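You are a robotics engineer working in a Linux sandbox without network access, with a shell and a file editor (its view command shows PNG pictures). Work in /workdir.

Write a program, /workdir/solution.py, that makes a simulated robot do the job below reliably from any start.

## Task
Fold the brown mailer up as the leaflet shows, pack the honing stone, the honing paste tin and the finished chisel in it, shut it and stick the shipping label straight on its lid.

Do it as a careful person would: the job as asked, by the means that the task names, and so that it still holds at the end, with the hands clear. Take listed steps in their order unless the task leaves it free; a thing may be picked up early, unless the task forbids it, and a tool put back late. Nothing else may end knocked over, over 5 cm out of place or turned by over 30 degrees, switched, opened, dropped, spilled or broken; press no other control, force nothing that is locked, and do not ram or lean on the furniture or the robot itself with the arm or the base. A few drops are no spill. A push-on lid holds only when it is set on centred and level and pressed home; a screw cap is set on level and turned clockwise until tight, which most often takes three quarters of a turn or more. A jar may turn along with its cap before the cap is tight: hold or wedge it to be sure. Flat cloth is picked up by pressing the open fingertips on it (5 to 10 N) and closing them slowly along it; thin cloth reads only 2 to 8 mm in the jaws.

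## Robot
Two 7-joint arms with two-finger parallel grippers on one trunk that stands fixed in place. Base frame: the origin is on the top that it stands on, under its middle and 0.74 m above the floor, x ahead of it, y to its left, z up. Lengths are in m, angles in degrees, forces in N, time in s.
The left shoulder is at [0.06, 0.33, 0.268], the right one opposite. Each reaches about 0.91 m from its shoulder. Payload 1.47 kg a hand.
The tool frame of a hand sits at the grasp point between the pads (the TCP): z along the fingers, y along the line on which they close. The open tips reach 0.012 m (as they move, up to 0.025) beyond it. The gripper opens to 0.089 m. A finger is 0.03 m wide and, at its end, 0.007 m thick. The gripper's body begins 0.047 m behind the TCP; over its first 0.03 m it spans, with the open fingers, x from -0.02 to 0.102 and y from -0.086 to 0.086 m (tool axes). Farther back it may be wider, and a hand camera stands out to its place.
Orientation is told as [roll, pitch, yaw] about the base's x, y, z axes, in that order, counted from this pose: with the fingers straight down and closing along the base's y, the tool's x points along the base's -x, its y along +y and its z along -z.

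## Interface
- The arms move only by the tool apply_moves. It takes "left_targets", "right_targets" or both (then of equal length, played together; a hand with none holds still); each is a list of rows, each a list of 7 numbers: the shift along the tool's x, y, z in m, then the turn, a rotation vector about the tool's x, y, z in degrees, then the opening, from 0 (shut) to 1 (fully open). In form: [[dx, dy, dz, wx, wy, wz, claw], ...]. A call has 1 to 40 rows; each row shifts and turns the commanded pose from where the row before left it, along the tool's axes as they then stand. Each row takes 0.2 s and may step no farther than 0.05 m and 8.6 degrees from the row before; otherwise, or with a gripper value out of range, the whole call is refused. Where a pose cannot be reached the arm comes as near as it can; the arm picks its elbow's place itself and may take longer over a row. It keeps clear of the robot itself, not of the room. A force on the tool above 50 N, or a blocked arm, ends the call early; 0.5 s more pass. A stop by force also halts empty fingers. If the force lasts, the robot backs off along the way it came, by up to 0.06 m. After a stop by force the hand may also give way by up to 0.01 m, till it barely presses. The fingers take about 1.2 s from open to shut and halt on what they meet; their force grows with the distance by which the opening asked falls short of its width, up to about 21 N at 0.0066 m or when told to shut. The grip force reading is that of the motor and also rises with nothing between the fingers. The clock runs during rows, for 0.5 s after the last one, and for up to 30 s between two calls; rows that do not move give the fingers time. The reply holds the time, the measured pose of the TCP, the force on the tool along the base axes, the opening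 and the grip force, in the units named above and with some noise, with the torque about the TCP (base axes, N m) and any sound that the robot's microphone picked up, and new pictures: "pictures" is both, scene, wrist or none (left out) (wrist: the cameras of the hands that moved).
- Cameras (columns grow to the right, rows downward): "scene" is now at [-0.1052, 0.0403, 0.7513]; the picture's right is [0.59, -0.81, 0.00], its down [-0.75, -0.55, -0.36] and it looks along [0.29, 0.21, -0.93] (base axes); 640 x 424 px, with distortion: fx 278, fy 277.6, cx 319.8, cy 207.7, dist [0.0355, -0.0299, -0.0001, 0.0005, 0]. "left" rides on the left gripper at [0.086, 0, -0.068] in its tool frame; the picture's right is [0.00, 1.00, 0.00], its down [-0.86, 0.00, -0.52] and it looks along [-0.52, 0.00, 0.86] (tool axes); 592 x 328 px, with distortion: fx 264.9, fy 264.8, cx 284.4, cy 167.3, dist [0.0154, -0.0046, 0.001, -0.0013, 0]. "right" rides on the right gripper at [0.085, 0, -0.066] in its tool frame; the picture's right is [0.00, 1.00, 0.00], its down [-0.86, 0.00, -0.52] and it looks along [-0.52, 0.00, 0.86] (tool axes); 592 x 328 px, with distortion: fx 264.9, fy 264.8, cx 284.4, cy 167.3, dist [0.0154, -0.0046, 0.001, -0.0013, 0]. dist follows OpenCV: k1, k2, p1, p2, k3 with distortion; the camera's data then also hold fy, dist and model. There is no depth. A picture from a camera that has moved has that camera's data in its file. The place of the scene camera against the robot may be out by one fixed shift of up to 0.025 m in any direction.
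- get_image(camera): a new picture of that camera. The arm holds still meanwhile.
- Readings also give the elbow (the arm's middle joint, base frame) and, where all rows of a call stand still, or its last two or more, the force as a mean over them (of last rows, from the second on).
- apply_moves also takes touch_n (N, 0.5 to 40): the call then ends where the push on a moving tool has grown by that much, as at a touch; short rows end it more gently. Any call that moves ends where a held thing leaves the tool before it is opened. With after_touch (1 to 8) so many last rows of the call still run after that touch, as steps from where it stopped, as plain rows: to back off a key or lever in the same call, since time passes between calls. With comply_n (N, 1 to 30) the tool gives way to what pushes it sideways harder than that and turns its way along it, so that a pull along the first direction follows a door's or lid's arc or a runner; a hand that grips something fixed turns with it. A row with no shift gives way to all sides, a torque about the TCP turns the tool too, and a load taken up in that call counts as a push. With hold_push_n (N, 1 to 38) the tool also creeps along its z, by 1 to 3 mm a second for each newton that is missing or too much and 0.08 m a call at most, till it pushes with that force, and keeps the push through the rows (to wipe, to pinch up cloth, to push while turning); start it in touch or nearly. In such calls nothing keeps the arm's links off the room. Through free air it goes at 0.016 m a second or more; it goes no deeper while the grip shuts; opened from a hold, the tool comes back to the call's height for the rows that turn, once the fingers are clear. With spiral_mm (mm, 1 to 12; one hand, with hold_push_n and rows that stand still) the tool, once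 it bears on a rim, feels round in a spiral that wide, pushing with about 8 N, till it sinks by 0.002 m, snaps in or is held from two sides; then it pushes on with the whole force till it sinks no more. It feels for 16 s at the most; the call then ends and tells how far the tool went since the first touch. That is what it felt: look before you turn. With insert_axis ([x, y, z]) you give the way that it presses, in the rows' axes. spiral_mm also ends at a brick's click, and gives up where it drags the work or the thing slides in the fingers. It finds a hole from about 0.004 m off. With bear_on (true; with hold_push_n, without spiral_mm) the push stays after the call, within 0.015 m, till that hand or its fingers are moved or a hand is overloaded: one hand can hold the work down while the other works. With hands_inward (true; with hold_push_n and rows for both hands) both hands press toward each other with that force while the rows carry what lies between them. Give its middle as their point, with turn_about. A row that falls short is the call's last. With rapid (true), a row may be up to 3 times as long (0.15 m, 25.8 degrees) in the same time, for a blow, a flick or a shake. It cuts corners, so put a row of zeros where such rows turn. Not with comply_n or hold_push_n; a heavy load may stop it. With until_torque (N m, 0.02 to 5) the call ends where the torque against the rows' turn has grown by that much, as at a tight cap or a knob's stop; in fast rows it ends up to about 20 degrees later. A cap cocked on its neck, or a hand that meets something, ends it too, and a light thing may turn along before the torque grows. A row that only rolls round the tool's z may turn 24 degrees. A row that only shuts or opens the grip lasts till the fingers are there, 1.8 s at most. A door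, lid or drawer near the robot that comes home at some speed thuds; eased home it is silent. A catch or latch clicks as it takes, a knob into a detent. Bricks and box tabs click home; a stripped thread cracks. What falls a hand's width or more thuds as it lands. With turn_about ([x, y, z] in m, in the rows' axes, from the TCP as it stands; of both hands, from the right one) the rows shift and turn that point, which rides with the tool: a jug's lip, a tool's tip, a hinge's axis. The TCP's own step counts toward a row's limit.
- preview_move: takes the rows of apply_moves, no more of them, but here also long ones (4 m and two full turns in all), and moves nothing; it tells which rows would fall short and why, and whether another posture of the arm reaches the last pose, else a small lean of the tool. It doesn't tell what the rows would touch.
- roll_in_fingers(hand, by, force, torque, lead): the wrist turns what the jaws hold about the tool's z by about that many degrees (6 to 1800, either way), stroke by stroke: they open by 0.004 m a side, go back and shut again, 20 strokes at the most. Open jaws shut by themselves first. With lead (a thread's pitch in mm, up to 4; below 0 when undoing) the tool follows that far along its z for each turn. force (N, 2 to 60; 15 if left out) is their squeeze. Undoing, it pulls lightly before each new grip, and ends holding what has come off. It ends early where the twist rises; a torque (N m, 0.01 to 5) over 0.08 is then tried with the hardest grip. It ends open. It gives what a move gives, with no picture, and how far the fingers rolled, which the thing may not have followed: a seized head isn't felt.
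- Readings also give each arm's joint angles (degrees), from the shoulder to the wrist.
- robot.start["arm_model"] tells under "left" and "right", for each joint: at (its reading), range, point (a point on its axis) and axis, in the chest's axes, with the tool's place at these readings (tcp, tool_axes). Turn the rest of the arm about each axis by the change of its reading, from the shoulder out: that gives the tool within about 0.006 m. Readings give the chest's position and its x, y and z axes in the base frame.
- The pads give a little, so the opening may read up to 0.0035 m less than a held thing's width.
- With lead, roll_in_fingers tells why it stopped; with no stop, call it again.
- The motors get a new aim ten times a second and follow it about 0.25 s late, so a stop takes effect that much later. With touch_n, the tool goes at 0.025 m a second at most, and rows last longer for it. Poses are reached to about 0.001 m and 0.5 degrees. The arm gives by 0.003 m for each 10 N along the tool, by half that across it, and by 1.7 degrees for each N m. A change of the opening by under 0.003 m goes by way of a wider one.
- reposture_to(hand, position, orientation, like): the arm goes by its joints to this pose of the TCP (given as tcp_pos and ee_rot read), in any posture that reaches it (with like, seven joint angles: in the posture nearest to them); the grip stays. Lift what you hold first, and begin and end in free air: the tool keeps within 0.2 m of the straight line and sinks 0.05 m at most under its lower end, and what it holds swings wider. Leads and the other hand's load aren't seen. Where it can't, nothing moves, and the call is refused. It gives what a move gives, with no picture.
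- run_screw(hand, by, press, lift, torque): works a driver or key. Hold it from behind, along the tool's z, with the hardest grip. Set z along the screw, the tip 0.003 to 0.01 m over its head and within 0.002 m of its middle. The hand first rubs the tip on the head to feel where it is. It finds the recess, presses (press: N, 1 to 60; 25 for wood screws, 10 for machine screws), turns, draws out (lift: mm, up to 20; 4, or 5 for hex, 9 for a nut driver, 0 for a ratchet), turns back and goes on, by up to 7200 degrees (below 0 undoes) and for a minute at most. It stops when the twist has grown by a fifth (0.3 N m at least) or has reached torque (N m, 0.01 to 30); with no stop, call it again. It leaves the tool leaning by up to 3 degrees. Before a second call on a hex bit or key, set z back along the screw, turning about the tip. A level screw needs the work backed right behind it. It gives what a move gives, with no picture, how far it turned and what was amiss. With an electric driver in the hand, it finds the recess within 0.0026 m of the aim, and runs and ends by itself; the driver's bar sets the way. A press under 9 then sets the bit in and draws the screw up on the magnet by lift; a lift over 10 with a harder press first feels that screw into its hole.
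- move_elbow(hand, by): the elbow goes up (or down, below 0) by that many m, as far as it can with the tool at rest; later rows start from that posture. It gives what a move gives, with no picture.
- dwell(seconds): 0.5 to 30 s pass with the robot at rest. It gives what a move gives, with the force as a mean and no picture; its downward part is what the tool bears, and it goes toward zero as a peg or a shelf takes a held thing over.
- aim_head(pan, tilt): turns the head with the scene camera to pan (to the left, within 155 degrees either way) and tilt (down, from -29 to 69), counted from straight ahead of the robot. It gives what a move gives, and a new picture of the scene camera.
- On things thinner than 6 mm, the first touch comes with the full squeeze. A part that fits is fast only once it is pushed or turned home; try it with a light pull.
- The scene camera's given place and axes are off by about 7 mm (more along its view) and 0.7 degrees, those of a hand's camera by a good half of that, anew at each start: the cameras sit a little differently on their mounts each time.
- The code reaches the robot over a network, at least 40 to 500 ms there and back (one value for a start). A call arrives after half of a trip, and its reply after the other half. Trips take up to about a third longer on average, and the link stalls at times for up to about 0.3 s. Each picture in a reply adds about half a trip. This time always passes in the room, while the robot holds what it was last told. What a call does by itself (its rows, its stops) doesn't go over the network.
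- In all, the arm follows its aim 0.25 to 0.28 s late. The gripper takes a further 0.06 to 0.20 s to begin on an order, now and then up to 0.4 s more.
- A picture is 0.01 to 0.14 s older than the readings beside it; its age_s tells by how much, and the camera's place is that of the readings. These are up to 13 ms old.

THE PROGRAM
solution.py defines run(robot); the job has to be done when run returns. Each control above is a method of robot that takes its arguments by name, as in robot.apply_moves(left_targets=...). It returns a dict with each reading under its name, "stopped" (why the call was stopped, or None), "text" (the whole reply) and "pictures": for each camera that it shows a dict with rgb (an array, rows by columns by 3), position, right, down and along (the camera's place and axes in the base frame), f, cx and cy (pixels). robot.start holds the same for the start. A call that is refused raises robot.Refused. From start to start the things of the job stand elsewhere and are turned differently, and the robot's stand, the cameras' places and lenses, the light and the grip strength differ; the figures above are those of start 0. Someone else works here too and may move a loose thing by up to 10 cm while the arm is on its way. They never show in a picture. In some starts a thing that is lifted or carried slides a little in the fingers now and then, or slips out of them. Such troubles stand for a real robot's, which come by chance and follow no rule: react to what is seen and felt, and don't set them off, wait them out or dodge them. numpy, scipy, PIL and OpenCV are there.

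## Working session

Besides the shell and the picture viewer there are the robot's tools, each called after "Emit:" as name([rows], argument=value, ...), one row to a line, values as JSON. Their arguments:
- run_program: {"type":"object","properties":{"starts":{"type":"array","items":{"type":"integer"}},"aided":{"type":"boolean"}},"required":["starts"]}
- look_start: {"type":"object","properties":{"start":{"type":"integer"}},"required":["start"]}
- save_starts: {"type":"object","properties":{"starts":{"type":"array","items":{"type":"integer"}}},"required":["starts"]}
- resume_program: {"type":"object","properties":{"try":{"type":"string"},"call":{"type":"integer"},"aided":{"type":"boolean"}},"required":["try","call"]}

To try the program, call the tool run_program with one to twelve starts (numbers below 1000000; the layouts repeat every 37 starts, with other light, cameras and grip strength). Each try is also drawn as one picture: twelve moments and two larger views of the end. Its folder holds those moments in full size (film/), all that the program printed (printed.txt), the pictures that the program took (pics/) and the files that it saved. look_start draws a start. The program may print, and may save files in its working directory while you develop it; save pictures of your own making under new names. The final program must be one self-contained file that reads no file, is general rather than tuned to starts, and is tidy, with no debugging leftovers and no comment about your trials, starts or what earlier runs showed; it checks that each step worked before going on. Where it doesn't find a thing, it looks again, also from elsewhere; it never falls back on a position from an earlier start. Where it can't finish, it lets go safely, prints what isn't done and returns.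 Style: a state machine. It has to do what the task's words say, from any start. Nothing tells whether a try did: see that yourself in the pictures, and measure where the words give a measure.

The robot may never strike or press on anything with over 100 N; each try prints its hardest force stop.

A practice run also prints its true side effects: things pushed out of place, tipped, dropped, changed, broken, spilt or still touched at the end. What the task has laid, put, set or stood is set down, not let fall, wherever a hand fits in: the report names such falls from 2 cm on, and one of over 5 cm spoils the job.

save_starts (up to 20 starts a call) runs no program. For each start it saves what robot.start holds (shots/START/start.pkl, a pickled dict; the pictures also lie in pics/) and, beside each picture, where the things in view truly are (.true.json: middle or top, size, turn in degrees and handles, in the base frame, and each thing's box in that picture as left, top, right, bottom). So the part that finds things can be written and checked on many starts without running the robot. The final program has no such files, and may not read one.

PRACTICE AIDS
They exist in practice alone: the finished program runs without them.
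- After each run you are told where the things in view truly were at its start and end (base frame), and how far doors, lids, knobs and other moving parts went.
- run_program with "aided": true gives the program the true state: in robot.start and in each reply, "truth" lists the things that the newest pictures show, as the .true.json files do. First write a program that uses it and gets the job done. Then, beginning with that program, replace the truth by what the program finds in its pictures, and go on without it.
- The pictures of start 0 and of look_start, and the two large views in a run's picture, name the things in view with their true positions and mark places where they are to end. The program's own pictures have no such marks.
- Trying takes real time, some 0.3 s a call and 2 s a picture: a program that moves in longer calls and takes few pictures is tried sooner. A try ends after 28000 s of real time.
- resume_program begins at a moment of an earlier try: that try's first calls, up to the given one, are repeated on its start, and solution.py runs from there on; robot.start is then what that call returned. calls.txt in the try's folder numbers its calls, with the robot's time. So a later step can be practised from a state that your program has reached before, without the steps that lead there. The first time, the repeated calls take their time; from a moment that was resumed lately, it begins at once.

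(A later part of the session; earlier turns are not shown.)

```bash
cd /workdir; cat src/b_mailer.py src/c_paths.py src/d_handling.py
```

```text
# ---------------------------------------------------------------- the mailer

CARD = 0.003
FRONT, BACK, LID, TUCK = 0.0615, -0.0617, -0.125, -0.243        # creases of the flat blank, along its x
EAR, SIDE, TOP, INNER, WING = 0.1049, 0.1083, 0.1713, 0.1781, 0.097     # and along its y
WALL = 0.063
SIDE_REACH = 0.239
SIDES = (1, -1)


def blank_panels():
    """name: (parent, a point of the crease, the way from it to the free edge, outline), as the blank lies flat.
    Its x runs from the middle of the base to the front wall, its y to the left."""
    def mirrored(half):
        return half + [(x, -y) for x, y in half[::-1]]

    def both_ends(half):
        return half + [(-x, y) for x, y in half[::-1]]

    panels = {"base": (None, None, None, mirrored([(61.5, 108.3), (-61.7, 108.3)])),
              "front": ("base", FRONT * EX, EX, mirrored([(61.5, 104.9), (124.5, 104.9)])),
              "back": ("base", BACK * EX, -EX, mirrored([(-61.7, 104.9), (-125, 104.9)])),
              "lid": ("back", LID * EX, -EX, mirrored([(-125, 97), (-243, 97)])),
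              "tuck": ("lid", TUCK * EX, -EX, mirrored([(-243, 92), (-287, 92), (-300.4, 79)]))}
    ear = [(65, 104.9), (65, 162), (103.5, 162), (121, 143.5), (121, 104.9)]
    for side in SIDES:
        for name, parent, crease, outline in (
                ("front ear", "front", EAR, ear), ("back ear", "back", EAR, [(-x, y) for x, y in ear]),
                ("outer", "base", SIDE, both_ends([(63, 108.3), (63, 171.3)])),
                ("top", ("outer", side), TOP, both_ends([(60, 171.3), (60, 178.1)])),
                ("inner", ("top", side), INNER, both_ends([(58.6, 178.1), (55.6, 239)])),
                ("wing", "lid", WING, [(-125, 97), (-139.5, 125.5), (-177, 150.5), (-218, 150.5), (-239, 97)])):
            panels[name, side] = (parent, side * crease * EY, side * EY, [(x, side * y) for x, y in outline])
    return {name: (*panel[:3], np.array(panel[3]) / 1000) for name, panel in panels.items()}


PANELS = blank_panels()


class Mailer:
    """Where the mailer stands and how far each crease is folded, in degrees."""

    def __init__(self, centre, facing, folds=None):
        self.centre, self.facing = vec(centre[0], centre[1], 0), facing
        self.x, self.y = vec(cos(facing), sin(facing), 0), vec(-sin(facing), cos(facing), 0)
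        self.folds = {name: 0.0 for name in PANELS if name != "base"} | (folds or {})
        self.frames = {"base": (np.stack([self.x, self.y, UP], 1), self.centre + CARD / 2 * UP)}

    def folded(self, folds):
        return Mailer(self.centre, self.facing, self.folds | folds)

    def moved(self, centre, facing):
        return Mailer(centre, facing, self.folds)

    def at(self, x, y, z=0.0):
        return self.centre + x * self.x + y * self.y + z * UP

    def local(self, points):
        return (points - self.centre) @ np.stack([self.x, self.y, UP], 1)

    def frame(self, name):
        """Rotation and shift that take a panel from the flat blank, whose mid-plane is z = 0, to its place."""
        if name not in self.frames:
            parent, crease, outward, _ = PANELS[name]
            rotation, shift = self.frame(parent)
            fold = turn(vec(outward[1], -outward[0], 0), self.folds[name])
            self.frames[name] = rotation @ fold, shift + rotation @ (crease - fold @ crease)
        return self.frames[name]

    def on(self, name, x, y, inward=0.0):
        rotation, shift = self.frame(name)
        return rotation @ vec(x, y, inward) + shift

    def against(self, name, x, y, axes, grip=0.0, finger=None, face=-1):
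        """The waypoint at which a hand, or its finger that lies toward finger, just touches a panel's outer (-1)
        or inner (1) face, with the tip beside that place of the panel."""
        rotation, shift = self.frame(name)
        position, points = tip_at(self.on(name, x, y), axes, grip, finger)[0], hand_points(grip)
        if finger is not None:
            points = points[points[:, 1] * (axes[:, 1] @ finger) > 0]
        away = face * rotation[:, 2]
        away = unit(away - max(0, away @ axes[:, 2]) * axes[:, 2])
        local, local_away = (position + points @ axes.T - shift) @ rotation, away @ rotation
        needed = (face * CARD / 2 - local[:, 2]) / local_away[2]
        meets = within(PANELS[name][3], (local + np.outer(needed, local_away))[:, :2])
        return position + needed[meets].max(initial=0) * away, axes, grip

    def points(self, spacing=0.02):
        """Points all over the card."""
        found = []
        for name, (*_, outline) in PANELS.items():
            rotation, shift = self.frame(name)
            found.append(spread(outline, spacing) @ rotation[:, :2].T + shift)
        return np.vstack(found)


def within(outline, points):
    """Which of the points lie in a convex outline."""
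    edges = np.roll(outline, -1, 0) - outline
    away = points[:, None] - outline
    turns = edges[:, 0] * away[..., 1] - edges[:, 1] * away[..., 0]
    return (turns >= 0).all(1) | (turns <= 0).all(1)


def spread(outline, spacing):
    """Points along a convex outline and within it."""
    rim = np.vstack([np.linspace(a, b, int(np.linalg.norm(b - a) / spacing) + 2)[:-1]
                     for a, b in zip(outline, np.roll(outline, -1, 0))])
    middle = outline.mean(0)
    rings = int(np.ptp(outline, axis=0).min() / 2 / spacing) + 1
    return np.vstack([middle + (rim - middle) * part / rings for part in range(1, rings + 1)] + [middle])


def placed(points, poses):
    """Points of a thing at the origin, for each pose (x, y, facing) of it."""
    turns = Rotation.from_euler("z", poses[:, 2:], degrees=True).as_matrix()
    return points @ turns.transpose(0, 2, 1) + (poses * vec(1, 1, 0))[:, None]


def arc(outward, degrees, radius, behind=0.0):
    """From a level crease to a point of its flap, which lay toward outward and is folded up by degrees;
    behind is the distance from the flap's mid-plane toward its outer face."""
    return (radius * cos(degrees) + behind * sin(degrees)) * outward + (radius * sin(degrees) - behind * cos(degrees)) * UP


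# ---------------------------------------------------------------- where the hands go on the mailer

def both_sides(folds):
    """Folds by panel; a name that both sides have stands for both."""
    return {name: angle for name in PANELS for kind, angle in folds.items() if kind in (name, name[0])}


STARTED = {"front": 47, "back": 31, "lid": 3}               # how the card comes to rest after each stage
WALLS_UP = both_sides({"front": 89, "back": 66, "lid": 4, "front ear": -30})
EARS_IN = WALLS_UP | both_sides({"back": 55, "front ear": 88, "back ear": 89})
TRAY = EARS_IN | both_sides({"back": 84, "lid": -14, "outer": 90, "top": 84, "inner": 95})
OPEN = TRAY | both_sides({"lid": -17, "wing": 87, "tuck": 52})
SHUT = OPEN | {"back": 87, "lid": 94, "tuck": 90}
SIDE_X = 0.014                      # where along a side wall the fingers work


def on_base(box, side, lean):
    """The hand that holds the base down while the one on that side raises the front wall."""
    return tip_at(box.at(-0.018, (0.008 - 0.001 * lean) * side), tool_axes(side * box.y, -side * box.y, lean), 0)


def scoop_path(box, side):
    """The outer finger slips under the front wall's edge and lifts it."""
    crease, axes = box.on("base", FRONT, 0.06 * side), tool_axes(-side * box.y, box.x, 25)
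    tips = [crease + (WALL + ahead) * box.x + 0.002 * UP for ahead in (0.008, -0.003)]
    tips += [crease + arc(box.x, angle, WALL, CARD / 2) + depth * axes[:, 2] for angle, depth in
             ((14, 0.007), (22, 0.008), (30, 0.01), (40, 0.014), (50, 0.021), (58, 0.028), (63, 0.033))]
    return [tip_at(tip, axes, 0.33, box.x) for tip in tips]


def on_front_wall(box, side, angle, grip=0.0):
    """A hand that has the front wall, at that angle, between its fingers."""
    return tip_at(box.on("base", FRONT, 0.06 * side) + arc(box.x, angle, 0.03),
                  tool_axes(-side * box.y, box.x, 90 - angle), grip)


def base_lifted(box, side, tilt):
    """That hand, as it tips the base up about the back crease."""
    place, axes, grip = turned(on_front_wall(box, side, 65 - tilt * 2 / 3), box.on("base", BACK, 0), turn(-box.y, tilt))
    return place + 0.003 * sin(tilt) * UP, axes, grip


def on_flat_lid(box, side):
    return tip_at(box.at(-0.15, 0.07 * side, 0.005), tool_axes(side * box.y, side * box.y, 12), 0)


def on_flat_side(box, side):
    return tip_at(box.at(0.003, 0.185 * side), tool_axes(box.x, side * box.y, 39), 0)


def front_path(box, side):
    """A finger lays the front wall over the base; the last waypoint is that of a firm crease."""
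    rows = np.vstack([keyframes([(min(box.folds["front"] - 10, 70), 0.036), (85, 0.046), (120, 0.05), (140, 0.054)], 16), (160, 0.055)])
    return [box.folded({"front": angle}).against("front", FRONT + reach, 0.088 * side, tool_axes(box.x)) for angle, reach in rows]


def back_path(box, side):
    """A finger lifts the lid by that wing, and slides down it to lay the back wall over the base."""
    axes, rest, way = tool_axes(side * box.y), box.folds["back"], []
    for back, lid, reach, y in keyframes([(rest - 8, box.folds["lid"] - 3, 0.115, 0.131), ((rest + 85) / 2, 13, 0.146, 0.131),
                                          (85, 17, 0.15, 0.131), (107, 20, 0.14, 0.126), (120, 12, 0.1, 0.104),
                                          (131, 4, 0.066, 0.088), (142, 0, 0.054, 0.085)], 25):
        name = ("wing", side) if y > WING + 0.007 else "lid" if reach > WALL else "back"
        way.append(box.folded({"back": back, "lid": lid}).against(name, BACK - reach, y * side, axes))
    return way


def holding(box, side, angle, grip=0.0):
    """The hand on that side when it holds the front wall, at that angle, out of the other hand's way."""
    return tip_at(box.on("base", FRONT, 0.03 * side) + arc(box.x, angle, 0.024),
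                  turn(box.y, 90 - angle) @ tool_axes(side * box.y, side * box.y, 22), grip)


def carrying_path(grip, box, goal):
    """A hand with that grip on the mailer slides it to goal."""
    return [moved(turned(grip, box.centre, turn(UP, (goal.facing - box.facing) * part)), (goal.centre - box.centre) * part)
            for part in np.linspace(0, 1, 6)]


def ear_path(box, end, side):
    """A finger turns an ear right round; at the back the hand leans out of the way of the lid and its wing."""
    name, way = ("front ear" if end > 0 else "back ear", side), []
    table = [(0, 90, 14), (168, 90, 14)] if end > 0 else [(0, 90, 47), (45, 90, 44), (88, 85, 30), (132, 75, 18), (176, 60, 16)]
    for angle, bearing, lean in keyframes(table, 21):
        axes = tool_axes(box.x, cos(bearing) * box.x + sin(bearing) * side * box.y, lean)
        way.append(box.folded({name: angle}).against(name, end * 0.087, side * (EAR + 0.04), axes))
    behind = 0.014 + 0.057 * sin(max(0, -box.folds[name]))
    return [(way[0][0] + end * behind * box.x, *way[0][1:])] + way


def on_back_ear(box, side, back, grip=0.0):
    """A hand that has that ear between its fingers, with the back wall at that angle."""
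    bent = box.folded({"back": back, ("back ear", side): 90})
    rotation = bent.frame(("back ear", side))[0]
    axes = framed(side * rotation[:, 1], rotation[:, 0]) @ turn(EY, -22)
    return tip_at(bent.on(("back ear", side), BACK - 0.02, side * (EAR + 0.033)), axes, grip)


def under_side(box, side):
    return tip_at(box.at(SIDE_X, side * (SIDE_REACH - 0.019), 0.02), tool_axes(box.x, side * box.y, 45), 0)


def side_path(box, side):
    """The inner finger lifts the side, lays it over the ears and rolls its end down, while the outer one backs the wall."""
    way, inward, names = [], -side * box.y, [(kind, side) for kind in ("outer", "top", "inner")]
    least = np.minimum(vec(*(box.folds[name] for name in names)) - (20, 4, 4), (88, 70, 20))
    for *folds, reach, lean, grip in keyframes([
            (14, 6, 6, 0.04, 45, 0), (50, 8, 8, 0.04, 42, 0), (88, 10, 10, 0.04, 32, 0.3),
            (91, 45, 15, 0.041, 30, 0.72), (91, 70, 20, 0.041, 26, 0.72)], 21):
        bent, grip = box.folded(dict(zip(names, np.maximum(folds, least)))), max(grip, np.interp(least[1], (10, 45), (0, 0.72)))
        way.append(bent.against(("inner", side), SIDE_X, side * (INNER + reach), tool_axes(box.x, -inward, lean), grip, inward))
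    for down, reach, lean in keyframes([(8, 0.043, 24), (28, 0.048, 17), (48, 0.053, 8), (66, 0.057, 0)], 16):
        bent = box.folded({("outer", side): 90, ("top", side): 90, ("inner", side): down})
        tip = bent.on(("inner", side), SIDE_X, side * (INNER + reach), -CARD / 2)
        grip = (SIDE + CARD / 2 - side * box.local(tip)[1]) / cos(lean) / SPAN
        way.append(tip_at(tip, tool_axes(box.x, -inward, lean), grip, inward))
    return way


def on_side_wall(box, side, grip=0.1):
    """A hand that has a rolled side between its fingers."""
    return tip_at(box.at(SIDE_X, side * EAR, 0.011), tool_axes(box.x), grip)


def on_side_top(box, side):
    return tip_at(box.at(SIDE_X, side * EAR, 0.066), tool_axes(box.x, side * box.y, 10), 0)


def lid_back_path(box, side):
    return [box.folded({"lid": angle}).against("tuck", -0.278, 0.045 * side, tool_axes(box.x), face=1)
            for angle in np.linspace(box.folds["lid"] + 8, -42, 9)]


def on_wing(box, side, lid, angle, grip=0.0):
    bent = box.folded({"lid": lid, ("wing", side): angle})
    rotation = bent.frame(("wing", side))[0]
    return tip_at(bent.on(("wing", side), -0.198, side * 0.132), framed(side * rotation[:, 1], rotation[:, 0]) @ turn(EY, -12), grip)


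def pinch_path(box, side):
    """From the side, one finger lays the wing against the lid while the other comes to back the lid."""
    way, lid = [], box.frame("lid")[0]
    normal, axes = lid[:, 2], framed(side * box.y, lid[:, 0]) @ turn(EY, -55)
    for angle, spare in keyframes([(box.folds["wing", side] - 14, 0.014), (90, 0.012), (125, 0.004), (160, 0)], 13):
        place = box.folded({("wing", side): angle}).against(("wing", side), -0.198, side * (WING + 0.039), axes, 0.4, normal)[0]
        pad = place + tip_offset(axes, 0.4, normal)
        way.append(tip_at(pad, axes, ((pad - box.on("lid", LID, 0, -CARD / 2)) @ normal + spare) / SPAN, normal))
    return way


def on_tuck(box, side, lid, angle, grip=0.0):
    bent = box.folded({"lid": lid, "tuck": angle})
    return tip_at(bent.on("tuck", TUCK - 0.027, side * 0.03), framed(side * box.y, bent.frame("tuck")[0][:, 0]), grip)


def tuck_path(box, side, table, count):
    """A fingertip leads the tuck. Rows of the table: the lid's slope, the tuck's fold, the hand's lean."""
    return [box.folded({"lid": 180 - box.folds["back"] - slope, "tuck": tuck}).against(
                "tuck", TUCK - 0.035, 0.01 * side, tool_axes(side * box.y, box.x, lean), 0.47, box.x)
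            for slope, tuck, lean in keyframes(table, count)]


def lowering_path(box, side):
    rest, tuck = 180 - box.folds["back"] - box.folds["lid"], box.folds["tuck"]
    return tuck_path(box, side, [(rest + 6, tuck - 8, 0), (min(86, rest - 8), tuck + 10, 5), (min(58, rest - 12), 76, 14)], 11)


def entering_path(box, side, spare):
    """On from there till the tuck's edge is behind the front wall, with the finger by spare farther in than it need be."""
    slope = 180 - box.folds["back"] - box.folds["lid"]
    way = tuck_path(box.folded({"back": 90}), side, [(slope + 1, 80, 14), (min(43, slope + 1), 99, 21), (31, 109, 30), (20, 103, 28)], 16)
    return [moved(pose, -spare * part * box.x) for pose, part in zip(way, np.interp(range(16), (0, 8, 12, 15), (0, 1, 1, 0.4)))]


def on_lid(box, side, slope, lean, grip):
    """The same hand, as its other finger bears on the lid."""
    return box.folded({"back": 90, "lid": 90 - slope}).against(
        "lid", TUCK + 0.03, 0.01 * side, tool_axes(side * box.y, box.x, lean), grip, -box.x)


def backstop(box, side, behind):
    """Open fingers behind the back wall, which keep the tray from sliding."""
    return tip_at(box.at(BACK - 0.015 - behind, 0.022 * side, 0.042), tool_axes(-box.x, -box.x + side * box.y, 17), 0.7)


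# ---------------------------------------------------------------- holding and letting go

class Handling:
    """Keeps track of what each hand is at, so that it can always get away."""

    def engage(self, hand, kind, opening=None, back=0.06):
        self.busy.pop(hand, None)
        self.busy[hand] = (kind, opening, back)

    def holds(self, hand, kind):
        return hand in self.busy and self.busy[hand][0] == kind

    def let_go(self, *hands):
        for hand in hands:
            if hand in self.busy:
                _, opening, back = self.busy.pop(hand)
                if opening is not None:
                    self.rig.set_grip(hand, opening)
                self.rig.load[hand] = np.zeros((0, 3))
                self.rig.withdraw(hand, back)

    def stand_by(self, *hands):
        """Takes hands out of the way, to where their cameras watch the mailer."""
        for hand in hands:
            self.let_go(hand)
            if not self.places:
                self.go(hand, parked(hand))
                continue
            centre = self.box.centre
            post = view(vec(max(centre[0], 0.3) - 0.02, centre[1], 0.1), 52 * side_of(hand), 0.39, 52)
            if np.linalg.norm(post[0] - self.rig.aim[hand][0]) > 0.04:
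                try:
                    self.note_obstacles()
                    self.rig.travel(hand, post)
                except NoWay:
                    self.go(hand, parked(hand))

    def go(self, hand, waypoint, then=(), carrying=False):
        """Takes a hand through free air; the other one makes way if it must and can."""
        self.note_obstacles()
        try:
            self.rig.travel(hand, waypoint, then, carrying)
        except NoWay:
            if other(hand) in self.busy:
                raise
            self.rig.travel(other(hand), parked(other(hand)))
            self.rig.travel(hand, waypoint, then, carrying)

    def reach(self, hand, kind, way, opening=None, back=0.06):
        """Brings a hand to the start of the way on which it is to work on something."""
        self.let_go(hand)
        self.go(hand, way[0], way[1:])
        self.engage(hand, kind, opening, back)

    def grasp(self, hand, kind, way, opening=0.3):
        """Takes hold of the card at the start of that way, coming along the fingers."""
        self.reach(hand, kind, [backed(way[0], 0.04), *way], opening, 0.07)
        if self.rig.move(hand, way[:1], touch_n=9):
            raise Failed("a finger landed on the " + kind)
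        self.rig.set_grip(hand, 0)
        if self.rig.width(hand) < 0.0015:
            raise Failed("the " + kind + " was not caught")

    def hold_down(self, hand, kind, waypoint, force, bias=0.0):
        if not self.holds(hand, kind):
            self.reach(hand, kind, [moved(waypoint, 0.018 * UP), waypoint], back=0.05)
            self.rig.press(hand, force, bias)

    def carry(self, hand, goal):
        """Slides the mailer over the table to goal, by the grip that this hand has on it."""
        way = carrying_path(self.rig.aim[hand], self.box, goal)
        self.rig.move(hand, [moved(pose, 0.0025 * UP) for pose in way] + way[-1:], step=0.02, swing=4)
        self.box = self.box.moved(goal.centre, goal.facing)
        self.look()

    def bring(self, stage, side=None):
        """Sees that the mailer stands where that stage of the work has room; with side, that hand ends holding
        its front wall."""
        goal, box = self.places[stage][0], self.box
        astray = np.linalg.norm(goal.centre - box.centre) > 0.022 or abs(goal.facing - box.facing) > 6
        if side is None and not astray:
            return
        grips = [hand for hand in HANDS if self.holds(hand, "front wall") or (side is None and self.holds(hand, "side wall"))]
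        hand = near_hand(side) if side else grips[0] if grips else min(HANDS, key=lambda hand: self.awkwardness(
            hand, carrying_path(holding(box, side_of(hand), 89), box, goal), self.rig.surroundings(self.feeder_points()), 0.02)[0].max())
        self.stand_by(other(hand))
        if hand not in grips:
            self.let_go(hand)
            box = self.look()
            self.grasp(hand, "front wall", carrying_path(holding(box, side_of(hand), box.folds["front"], 0.4), box, goal), 0.4)
            self.look()
        if astray:
            self.carry(hand, goal)
```

```bash
cd /workdir; cat src/e_fold.py src/f_room.py
```

```text
# ---------------------------------------------------------------- folding

EAR_SET = 74                        # an ear that rests at this fold lets its side come up
WING_SET = 78                       # and a wing at this fold goes into the tray
ROLLED_WIDTH = 0.0112               # of a side between the fingers, with its tabs in their slots
SEATED_HEIGHT = 0.0695              # of the fingertips on a side that is home


class Folding:
    """The steps of the leaflet up to the open tray."""

    def pry(self, hand, crease, outward):
        """Bends up the front wall as it lies flat: the flank of the shut fingers presses on its cut edge and takes it along."""
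        rig = self.rig
        start = tip_at(crease + (WALL + 0.021) * outward + 0.011 * UP, tool_axes(outward), 0)
        self.reach(hand, "edge", [start, moved(start, 0.03 * UP - 0.035 * outward)], back=0.03)
        rig.shift(hand, -0.0135 * UP, touch_n=2, step=0.004)
        floor = rig.pose(hand)[0][2]
        for _ in range(6):
            before = rig.pose(hand)[0]
            hover = rig.aim[hand][0] + (floor + 0.0004 - before[2]) * UP
            felt = rig.move(hand, [(hover,), (hover - 0.009 * outward,)], touch_n=2.5, step=0.002)
            if felt and (before - rig.pose(hand)[0]) @ outward < 0.0012:
                break
        else:
            raise Failed("the edge of the card was not felt")
        for force in (8, 13):
            rig.push(hand, STILL * 3, -outward - 0.2 * UP, force)
        seated = rig.aim[hand][0] - arc(outward, 0, WALL)
        rig.push(hand, [(seated + arc(outward, a, WALL),) for a in np.linspace(4, 40, 10)], -arc(outward, 13, 1), 13)
        rig.shift(hand, arc(outward, 0, WALL + 0.012) - arc(outward, 40, WALL) * vec(1, 1, 0), step=0.015)

    def raise_front_wall(self):
        rig, side = self.rig, self.front_side
        hand, holder = near_hand(side), near_hand(-side)
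        self.stand_by(hand)
        self.hold_down(holder, "base", on_base(self.box, side, self.base_lean), 26, 6 * self.box.x)
        box = self.look()
        if box.folds["front"] < 10:
            self.pry(hand, box.on("base", FRONT, 0.028 * side), box.x)
            box = self.look({"front": 16})
            if box.folds["front"] < 8:
                raise Failed("the front wall did not come up")
        way = scoop_path(box, side)
        self.reach(hand, "front wall", way + carrying_path(on_front_wall(box, side, 65), box, self.places["lift"][0]), 0.3)
        rig.move(hand, way[1:2] + STILL, step=0.005)
        rig.move(hand, way[2:], step=0.01)
        rig.move(hand, [on_front_wall(box, side, 65, 0.2)], step=0.004)
        rig.set_grip(hand, 0)
        if rig.width(hand) < 0.0015:
            raise Failed("the front wall was not caught")
        self.box = box.folded({"front": 65})
        self.stand_by(holder)
        self.look({"front": 65})

    def start_back_wall(self):
        """Breaks the back crease: the base is tipped up by its front wall while the lid is held flat."""
        rig, side = self.rig, self.front_side
        hand, holder = near_hand(side), near_hand(-side)
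        self.stand_by(holder)
        if not self.holds(hand, "front wall"):
            self.grasp(hand, "front wall", [on_front_wall(self.box, side, self.box.folds["front"], 0.4)])
            rig.move(hand, [on_front_wall(self.box, side, 65)])
            self.look({"front": 65})
        self.bring("lift", side)
        box = self.box
        rig.move(hand, [on_front_wall(box, side, angle) for angle in (72, 80, 88, 95, 102, 94, 86, 78, 70, 65)])
        self.reach(holder, "lid", [backed(on_flat_lid(box, -side), 0.015)], back=0.2)
        rig.move(holder, [on_flat_lid(box, -side)], step=0.005)
        rig.move(hand, [base_lifted(box, side, tilt) for tilt in (*np.linspace(0, 90, 16), *np.linspace(90, 42, 7))])
        self.let_go(holder)
        rig.move(hand, [base_lifted(box, side, tilt) for tilt in np.linspace(42, 0, 7)])
        self.stand_by(holder)
        self.look(STARTED | {"front": 65})
        self.bring("front")
        self.let_go(hand)
        self.look(STARTED)

    def hold_blank(self, stage):
        """Holds the blank down by one side. Gives that side and the free hand."""
        self.bring(stage)
        side = self.places[stage][1]
        if not self.holds(near_hand(side), "flat side"):
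            self.stand_by(near_hand(-side))
            self.hold_down(near_hand(side), "flat side", on_flat_side(self.look(), side), 18)
        self.look()
        return side, near_hand(-side)

    def crease_front_wall(self):
        """Lays the wall right over and presses its crease, so that it stays upright."""
        side, hand = self.hold_blank("front")
        rig, way = self.rig, front_path(self.box, side)
        self.reach(hand, "wall", way)
        rig.move(hand, way[:-1], step=0.015)
        for force in (20, 27, 31, 35, 38):
            short = way[-1][0] - rig.pose(hand)[0]
            if short[2] > -0.002:
                break
            rig.push(hand, STILL * 4, short * vec(1, 1, 0) + 2 * short[2] * UP, force)
        rig.move(hand, way[-2:4:-1])
        self.stand_by(hand)
        self.look(both_sides({"front": 90, "front ear": -34}))

    def raise_back_wall(self):
        side, hand = self.hold_blank("back")
        rig, box = self.rig, self.box
        way = back_path(box, side)
        self.reach(hand, "wall", way, back=0.03)
        rig.move(hand, way[:21], step=0.02)
        rig.move(hand, way[21:], step=0.01)
        rig.move(hand, way[20:3:-1], step=0.03)
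        self.let_go(other(hand))
        rig.shift(hand, -0.02 * box.x)
        self.box = box.folded({"back": 69, "lid": 11})
        self.stand_by(other(hand), hand)
        self.look({"back": 69, "lid": 11})

    def fold_ears(self, side):
        rig, hand = self.rig, near_hand(side)
        self.bring(("ears", side), -side)
        for end, name in ((-1, ("back ear", side)), (1, ("front ear", side))):
            if self.box.folds[name] < EAR_SET:
                way = ear_path(self.box, end, side)
                self.reach(hand, "ear", [backed(way[0], 0.05), *way], back=0.065)
                rig.move(hand, way + STILL, step=0.02)
                rig.move(hand, way[:-10:-1])
                self.let_go(hand)
                if self.look({name: 88, "back": 55}).folds[name] >= EAR_SET:
                    self.settle({name: self.box.folds[name]})

    def take_back_ear(self, side):
        """Draws the back wall upright by that ear."""
        rig, hand, box = self.rig, near_hand(side), self.box
        way = [on_back_ear(box, side, back) for back in np.linspace(box.folds["back"], 84, 7)]
        self.grasp(hand, "back ear", [on_back_ear(box, side, box.folds["back"], 0.33), *way], 0.33)
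        rig.move(hand, way)
        self.look({"back": 84})

    def bend_lid_back(self, side):
        """Takes the lid's wings out of the way of the sides."""
        hand, way = near_hand(side), lid_back_path(self.box, side)
        self.reach(hand, "lid", way, back=0.04)
        self.rig.move(hand, way + way[-2::-1], step=0.03)
        self.let_go(hand)
        self.look({"lid": -14, "back": 84})

    def fold_side(self, side):
        """The other hand holds the back wall upright for the first side, and the first side for the second."""
        rig, hand, holder = self.rig, near_hand(side), near_hand(-side)
        self.bring("sides")
        if not self.holds(holder, "side wall"):
            self.stand_by(hand, holder)
            self.look()
            if self.is_rolled(-side):
                self.grasp(holder, "side wall", [on_side_wall(self.box, -side, 0.35)])
            else:
                self.take_back_ear(-side)
        if self.box.folds["lid"] > -7:
            self.bend_lid_back(side)
        box = self.box
        way = side_path(box, side)
        if box.folds["outer", side] < 15:
            below = under_side(box, side)
            self.reach(hand, "side", [moved(below, 0.03 * side * box.y + 0.004 * UP), *way])
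            lift = [turned(rig.aim[holder], box.on("base", 0, -side * SIDE), turn(side * box.x, tilt)) for tilt in np.linspace(0, 10, 6)]
            rig.move(holder, lift)
            rig.move(hand, [below], step=0.015)
            rig.together({holder: lift[::-1], hand: [(below[0] + (way[0][0] - below[0]) * part,) for part in np.linspace(0, 1, 6) ** 2]})
        else:
            self.reach(hand, "side", way)
        rig.move(hand, way[:11], step=0.02)
        self.engage(hand, "side", 0.72, 0.08)
        box = self.look({("outer", side): 89} | {(kind, side): max(8, box.folds[kind, side]) for kind in ("top", "inner")})
        way = side_path(box, side)
        if rig.move(hand, way[11:], step=0.015, touch_n=18):
            raise Failed("a side would not roll in")
        shut = on_side_wall(box, side)
        rig.move(hand, [(way[-1][0] + (shut[0] - way[-1][0]) * part, None, way[-1][2] * (1 - part))
                        for part in (0.2, 0.4, 0.6, 0.8, 1)] + STILL * 3)
        self.engage(hand, "side wall", 0.3, 0.075)
        for force in (8, 14, 20):
            if rig.width(hand) > ROLLED_WIDTH:
                rig.push(hand, STILL * 6, side * box.y, force)
        if rig.width(hand) > ROLLED_WIDTH:
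            raise Failed("the tabs of a side did not reach their slots")
        self.settle({("outer", side): 90, ("top", side): 74, ("inner", side): 106, ("front ear", side): 90, ("back ear", side): 90,
                     "front": 89, "back": 84})
        if not self.is_rolled(-side):
            self.let_go(holder)
            rig.lift_elbow(hand)
        self.look()

    def settle(self, folds):
        """Notes folds that are known to be made and that stay as they are."""
        self.settled |= folds
        self.box = self.box.folded(folds)

    def is_rolled(self, side):
        return self.box.folds["outer", side] > 80 and self.box.folds["top", side] + self.box.folds["inner", side] > 160

    def hold_tray(self, side, stage):
        """Presses on the top of that side, which also takes its tabs home."""
        hand = near_hand(side)
        self.bring(stage)
        if not self.holds(hand, "side top"):
            if not self.holds(other(hand), "side wall") and not self.holds(other(hand), "side top"):
                self.stand_by(other(hand))
            self.let_go(hand)
            self.hold_down(hand, "side top", on_side_top(self.look(), side), 22)
            if self.rig.tip(hand)[2] > SEATED_HEIGHT:
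                for kind in ("outer", "top", "inner"):
                    self.settled.pop((kind, side), None)
                raise Failed("a side would not go home")
            self.settle({("outer", side): 90, ("top", side): 84, ("inner", side): 95})
            self.stand_by(other(hand))
        return self.look()

    def fold_wing(self, side):
        rig, hand, box = self.rig, near_hand(side), self.hold_tray(-side, ("wing", side))
        name, upright = ("wing", side), 90 - box.folds["back"]
        if box.folds[name] < 45:
            way = [on_wing(box, side, upright, angle) for angle in (*np.linspace(box.folds[name], 125, 17), *np.linspace(125, 68, 8))]
            self.grasp(hand, "wing", [on_wing(box, side, (box.folds["lid"] + upright) / 2, box.folds[name], 0.55), *way])
            rig.move(hand, way)
            self.let_go(hand)
            box = self.look({name: 64, "lid": -4})
        way = pinch_path(box, side)
        self.reach(hand, "wing", [moved(way[0], 0.03 * side * box.y), *way], 0.6, 0.03)
        rig.move(hand, way + STILL * 4, step=0.01)
        rig.move(hand, way[:1:-1] + [(way[0][0] + 0.02 * side * box.y,)])
        self.box = box.folded({name: 87})
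        self.stand_by(hand)
        if self.look({name: 87, "lid": -6}).folds[name] >= WING_SET:
            self.settle({name: 87})

    def fold_tuck(self):
        side = self.places["tuck"][1]
        rig, hand, box = self.rig, near_hand(side), self.hold_tray(-side, "tuck")
        lid, tuck = box.folds["lid"], box.folds["tuck"]
        way = [on_tuck(box, side, *at) for at in (*keyframes([(lid, tuck + 10), (-48, 55), (-52, 104)], 15),
                                                  *keyframes([(-52, 104), (-20, 55)], 6))]
        self.grasp(hand, "tuck", [on_tuck(box, side, lid, tuck + (90 - box.folds["back"] - lid) / 2, 0.6), *way])
        rig.move(hand, way)
        self.box = box.folded({"lid": -17, "tuck": 52})
        self.stand_by(hand, other(hand))
        self.look({"lid": -17, "tuck": 52})


# ---------------------------------------------------------------- finding room on the table

def stage_poses(stage, side, label_side):
    """For a mailer at the origin: the mailer, the points of it that must be on the table, and the most
    telling moments of that stage, each with the waypoints of one hand or both."""
    own, far, flat = near_hand(side), near_hand(-side), Mailer((0, 0), 0)
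    if stage == "lift":
        moments = [{own: base_lifted(flat, side, tilt), far: on_flat_lid(flat, -side)} for tilt in (0, 90)]
        return flat.folded({"front": 65}), [(-0.04, 0.1), (-0.04, -0.1)], moments + [{own: on_front_wall(flat, side, 102)}]
    if stage in ("front", "back"):
        box, ahead = flat.folded(STARTED), 0.018 if stage == "front" else -0.01
        poses = front_path(box, side)[::16] if stage == "front" else back_path(box, side)[::8]
        feet = [(0.018, 0.19 * side), (ahead, 0.08 * side), (-0.02, 0)]
        return box, feet, [{own: on_flat_side(flat, side), far: pose} for pose in poses]
    if stage == "sides":
        box = flat.folded(EARS_IN)
        moments = [{far: on_back_ear(box, -side, 55, 0.33)}]
        moments += [{far: on_back_ear(box, -side, 84), own: pose} for pose in
                    lid_back_path(box.folded({"back": 84}), side)[::4] + [under_side(box, side)] + side_path(box, side)[18::18]]
        moments += [{own: on_side_wall(box, side), far: pose} for pose in [under_side(box, -side)] + side_path(box, -side)[18::18]]
        return box, [(0.02, 0.1), (0.02, -0.1)], moments
    if stage in ("tuck", ("wing", side)):
        box = flat.folded(TRAY)
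        poses = [on_tuck(box, side, -6, 0), on_tuck(box, side, -52, 104)] if stage == "tuck" else [
            on_wing(box, side, 0, 0), on_wing(box, side, 6, 125), pinch_path(box.folded({("wing", side): 64}), side)[0]]
        return box, [(0.035, -0.105 * side), (0.01, 0.105 * side)], [{far: on_side_top(box, -side), own: pose} for pose in poses]
    if stage == "finish":
        box = flat.folded(OPEN)
        moments = [{own: lowering_path(box, side)[0]}]
        moments += [{far: backstop(box, -side, 0.02), own: pose} for pose in (lowering_path(box, side)[-1], on_lid(box, side, 0, 12, 0.65))]
        moments += [{near_hand(label_side): pose, near_hand(-label_side): on_laid_label(box, -label_side)}
                    for pose in (laying_path(box, label_side)[-1], off_label(box, label_side))]
        return box, [(0.05, 0.06), (0.05, -0.06)], moments
    box = flat.folded(WALLS_UP)
    moments = [{far: holding(box, -side, 89), own: pose} for pose in ear_path(box, -1, side)[::7] + ear_path(box, 1, side)[::21]]
    return box, [(0.03, 0)], moments


BLANK_STAGES = {"lift": SIDES, "front": SIDES, "back": SIDES, ("ears", 1): (1,), ("ears", -1): (-1,), "sides": SIDES}
STAGES = BLANK_STAGES | {("wing", 1): (1,), ("wing", -1): (-1,), "tuck": SIDES, "finish": SIDES}


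class Room:
    """Works out where on the table each stage of the work is done, and where things can wait."""

    def feeder_points(self):
        centre, facing = self.feeder
        top = spread(np.array([(0.05, 0.06), (0.05, -0.06), (-0.095, -0.06), (-0.095, 0.06)]), 0.015)
        return np.vstack([np.c_[top, np.full(len(top), z)] for z in (0, -0.035, -0.07)]) @ turn(UP, facing).T + centre

    def standing_points(self):
        points = self.box.points()
        return points[points[:, 2] > 0.01]

    def note_obstacles(self):
        if self.places:
            self.rig.keep_off(self.box.points(), self.feeder_points(), *(item.points() for item in self.items.values()))
        else:
            self.rig.keep_off([(x, y, 0.09) for x in np.arange(0, 0.5, 0.04) for y in np.arange(-0.8, 0.8, 0.04)])

    def awkwardness(self, hand, waypoints, about, margin, swivel=0):
        """A cost for each waypoint, which is nought where the arm is at ease and has room; and the arm's balls."""
        arm = self.rig.arms[hand]
        joints, off = arm.natural(np.array([pose[0] for pose in waypoints]), np.array([pose[1] for pose in waypoints]), swivel)
        centres, radii = balls = arm.balls(joints, waypoints[0][2])
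        gaps = (about.query(centres[:, :-UPPER_ARM_BALLS], distance_upper_bound=0.1)[0] - radii[:-UPPER_ARM_BALLS]).min(1)
        ease, wrist, elbow = arm.ease(joints, balls, self.rig.edge), np.degrees(joints[:, 5]), np.degrees(joints[:, 3])
        costs = 10 * (off > 0.003) + 3 * np.maximum(0, 0.06 - ease) + 40 * np.maximum(0, 0.012 - ease) + 40 * np.maximum(0, margin - gaps)
        return costs + 0.01 * np.maximum(0, 15 - wrist) + np.interp(elbow, (15, 45, 70), (1.5, 0.1, 0)), balls

    def rate(self, stage, side, poses):
        """For each pose of the mailer: how awkward that stage would be there, and the points that it takes up
        just above the table."""
        box, feet, moments = stage_poses(stage, side, self.label_side)
        about, card = self.rig.surroundings(self.feeder_points()), box.points(0.03)
        turns = Rotation.from_euler("z", poses[:, 2:], degrees=True).as_matrix()
        costs = 40 * np.maximum(0, placed(np.c_[feet, np.zeros(len(feet))], poses)[..., 0].max(1) - self.table[0])
        costs += 40 * np.maximum(0, 0.015 - self.feeder_tree.query(placed(card, poses), distance_upper_bound=0.1)[0].min(1))
        costs += 40 * np.maximum(0, np.where(card[:, 2] < 0.05, 0.012, -0.005) - trunk_gap(placed(card, poses))).max(1)
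        low, worst = [card[card[:, 2] < 0.035]], np.zeros(len(poses))
        for moment in moments:
            balls = []
            for hand, (place, axes, grip) in moment.items():
                cost, hull = self.awkwardness(hand, [(at[0], rotation @ axes, grip) for at, rotation in zip(placed(place[None], poses), turns)],
                                              about, 0.015)
                worst, fingers = np.maximum(worst, cost), place + hand_points(grip)[::7] @ axes.T
                balls.append(hull)
                low.append(fingers[fingers[:, 2] < 0.035])
            if len(balls) == 2:
                links = [balls_gap((a[0][:, HAND_BALLS + 3:], a[1][HAND_BALLS + 3:]), b) for a, b in (balls, balls[::-1])]
                worst = np.maximum(worst, 30 * np.maximum(0, 0.003 - balls_gap(*balls)) + 8 * np.maximum(0, 0.05 - np.min(links, 0)))
        return costs + worst, np.vstack(low)

    def plan_places(self):
        """Picks the hands that start on the front wall and take the label, then a place and a side for each stage."""
        box, fixed = self.box, self.rig.surroundings()
        self.feeder_tree = spatial.cKDTree(self.feeder_points())
        reaching = {side: self.awkwardness(near_hand(side), [on_label(self.label, side, 5, 0, 0.2, out) for out in (0, 0.05)], fixed, 0.01)
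                    for side in SIDES}
        self.label_side = min(SIDES, key=lambda side: reaching[side][0].max() - 0.05 * side)
        starts = {side: min((self.rate_start(side, lean), lean) for lean in (0, 8, 14, 20, 26)) for side in SIDES}
        ahead = min(self.table[0] - 0.03, 0.39)
        poses = np.array([(x, y, facing) for x in {0.365, *np.minimum(ahead + vec(0.05, 0.025, 0, -0.025, -0.05, -0.08), 0.39)}
                          for y in np.arange(-0.24, 0.25, 0.04) if self.table[1] + 0.15 < y < self.table[2] - 0.15
                          for facing in range(-30, 31, 10)])
        items = [spatial.cKDTree(item.points()[:, :2]) for item in self.items.values()]
        blank, last, self.zones = Mailer((0, 0), 0, {"front": 65}).points(0.04), vec(*box.centre[:2], box.facing), {}
        for stage, sides in STAGES.items():
            costs, lows = zip(*(self.rate(stage, side, poses) for side in sides))
            costs = np.array(costs) + 0.001 * np.abs(poses[:, 2])
            costs += np.linalg.norm((poses - last) * vec(1, 1, 0.002), axis=1) * 0.5
            costs += (np.abs(poses - last).max(1) > 0.001) * (0.02 if stage in BLANK_STAGES and stage != "back" else 0.15)
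            swept = blank if stage in BLANK_STAGES else lows[0]
            swept = np.concatenate([placed(swept, last + (poses - last) * part) for part in (0.33, 0.67)], 1)
            narrow = min(0.015, self.feeder_tree.query(placed(blank, last[None]))[0].min() - 0.002)
            costs += 40 * np.maximum(0, narrow - self.feeder_tree.query(swept, distance_upper_bound=0.1)[0].min(1))
            taken = [np.concatenate([placed(low, poses), swept], 1)[..., :2] for low in lows]
            costs += [sum(0.07 * (item.query(zone, distance_upper_bound=0.1)[0].min(1) < 0.02) for item in items) + np.zeros(len(poses))
                      for zone in taken]
            if stage == "lift":
                costs += [[starts[side][0]] for side in sides]
            if stage == "back":
                costs += [[0.1 * (side != self.places["front"][1])] for side in sides]
            if stage == "finish":
                hull = reaching[self.label_side][1]
                card = placed(Mailer((0, 0), 0, SHUT).points(0.03), poses), np.zeros(1)
                costs += 30 * np.maximum(0, 0.02 - balls_gap(card, (hull[0].reshape(-1, 3), np.tile(hull[1], 2))))
            side, best = np.unravel_index(costs.argmin(), costs.shape)
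            self.costs[stage] = costs.min()
            last = poses[best]
            self.places[stage] = Mailer(last[:2], last[2]), sides[side]
            self.zones[stage] = taken[side][best]
            items = [item for item in items if item.query(self.zones[stage])[0].min() >= 0.02]
        self.front_side = self.places["lift"][1]
        self.base_lean = starts[self.front_side][1]

    def rate_start(self, side, lean):
        """How awkward it would be to raise the front wall with the hand of that side, the other leaning that much."""
        box, about = self.box, self.rig.surroundings(self.feeder_points())
        edge = tip_at(box.at(FRONT + 0.055, 0.028 * side, 0.04), tool_axes(box.x), 0)
        work, balls = self.awkwardness(near_hand(side), [edge, on_front_wall(box, side, 65)], about, 0.01)
        hold, hull = self.awkwardness(near_hand(-side), [on_base(box, side, lean)], about, 0.01)
        return work.max() + hold[0] + 30 * max(0, 0.003 - balls_gap(balls, hull).min()) + 0.008 * lean

    def zone(self, stages):
        """What the mailer takes up now, and with the fingers in these stages."""
        front = self.box.folded({"front": 0}).at(FRONT + WALL + 0.02, np.linspace(-0.09, 0.09, 7)[:, None])
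        return spatial.cKDTree(np.vstack([self.box.points()[:, :2], front[:, :2] if self.box.folds["front"] < 35 else np.zeros((0, 2)),
                                          *(self.zones[stage] for stage in stages)]))

    def in_the_way(self, stages):
        """The name of an item that lies in the way of these stages, or None."""
        zone = self.zone(stages)
        gaps = {name: zone.query(item.points()[:, :2])[0].min() for name, item in self.items.items()}
        return min(gaps, key=gaps.get) if min(gaps.values(), default=1) < 0.017 else None

    def depots(self, item):
        """Free places for an item: on the table, and clear of the work that is left and of everything else."""
        zone = self.zone(self.stages_left())
        rest = spatial.cKDTree(np.vstack([self.feeder_points()] + [thing.points() for thing in self.items.values() if thing.name != item.name])[:, :2])
        poses = np.array([(x, y, facing) for x in np.arange(0.06, self.table[0], 0.025) for y in np.arange(self.table[1], self.table[2], 0.025)
                          for facing in range(0, 360, 45)])
        points = placed(Item(item.name, (0, 0, 0), 0).points(), poses)
        free = ((points[..., 0] < self.table[0] - 0.012) & (points[..., 1] > self.table[1] + 0.012) & (points[..., 1] < self.table[2] - 0.012)
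                & (trunk_gap(points) > 0.02)).all(1)
        poses, points = poses[free], points[free, :, :2]
        room = np.minimum(zone.query(points, distance_upper_bound=0.1)[0].min(1) - 0.032, rest.query(points, distance_upper_bound=0.1)[0].min(1) - 0.04)
        poses = poses[room > 0]
        return [Item(item.name, (x, y, 0), facing) for x, y, facing in poses[::len(poses) // 300 + 1]]
```

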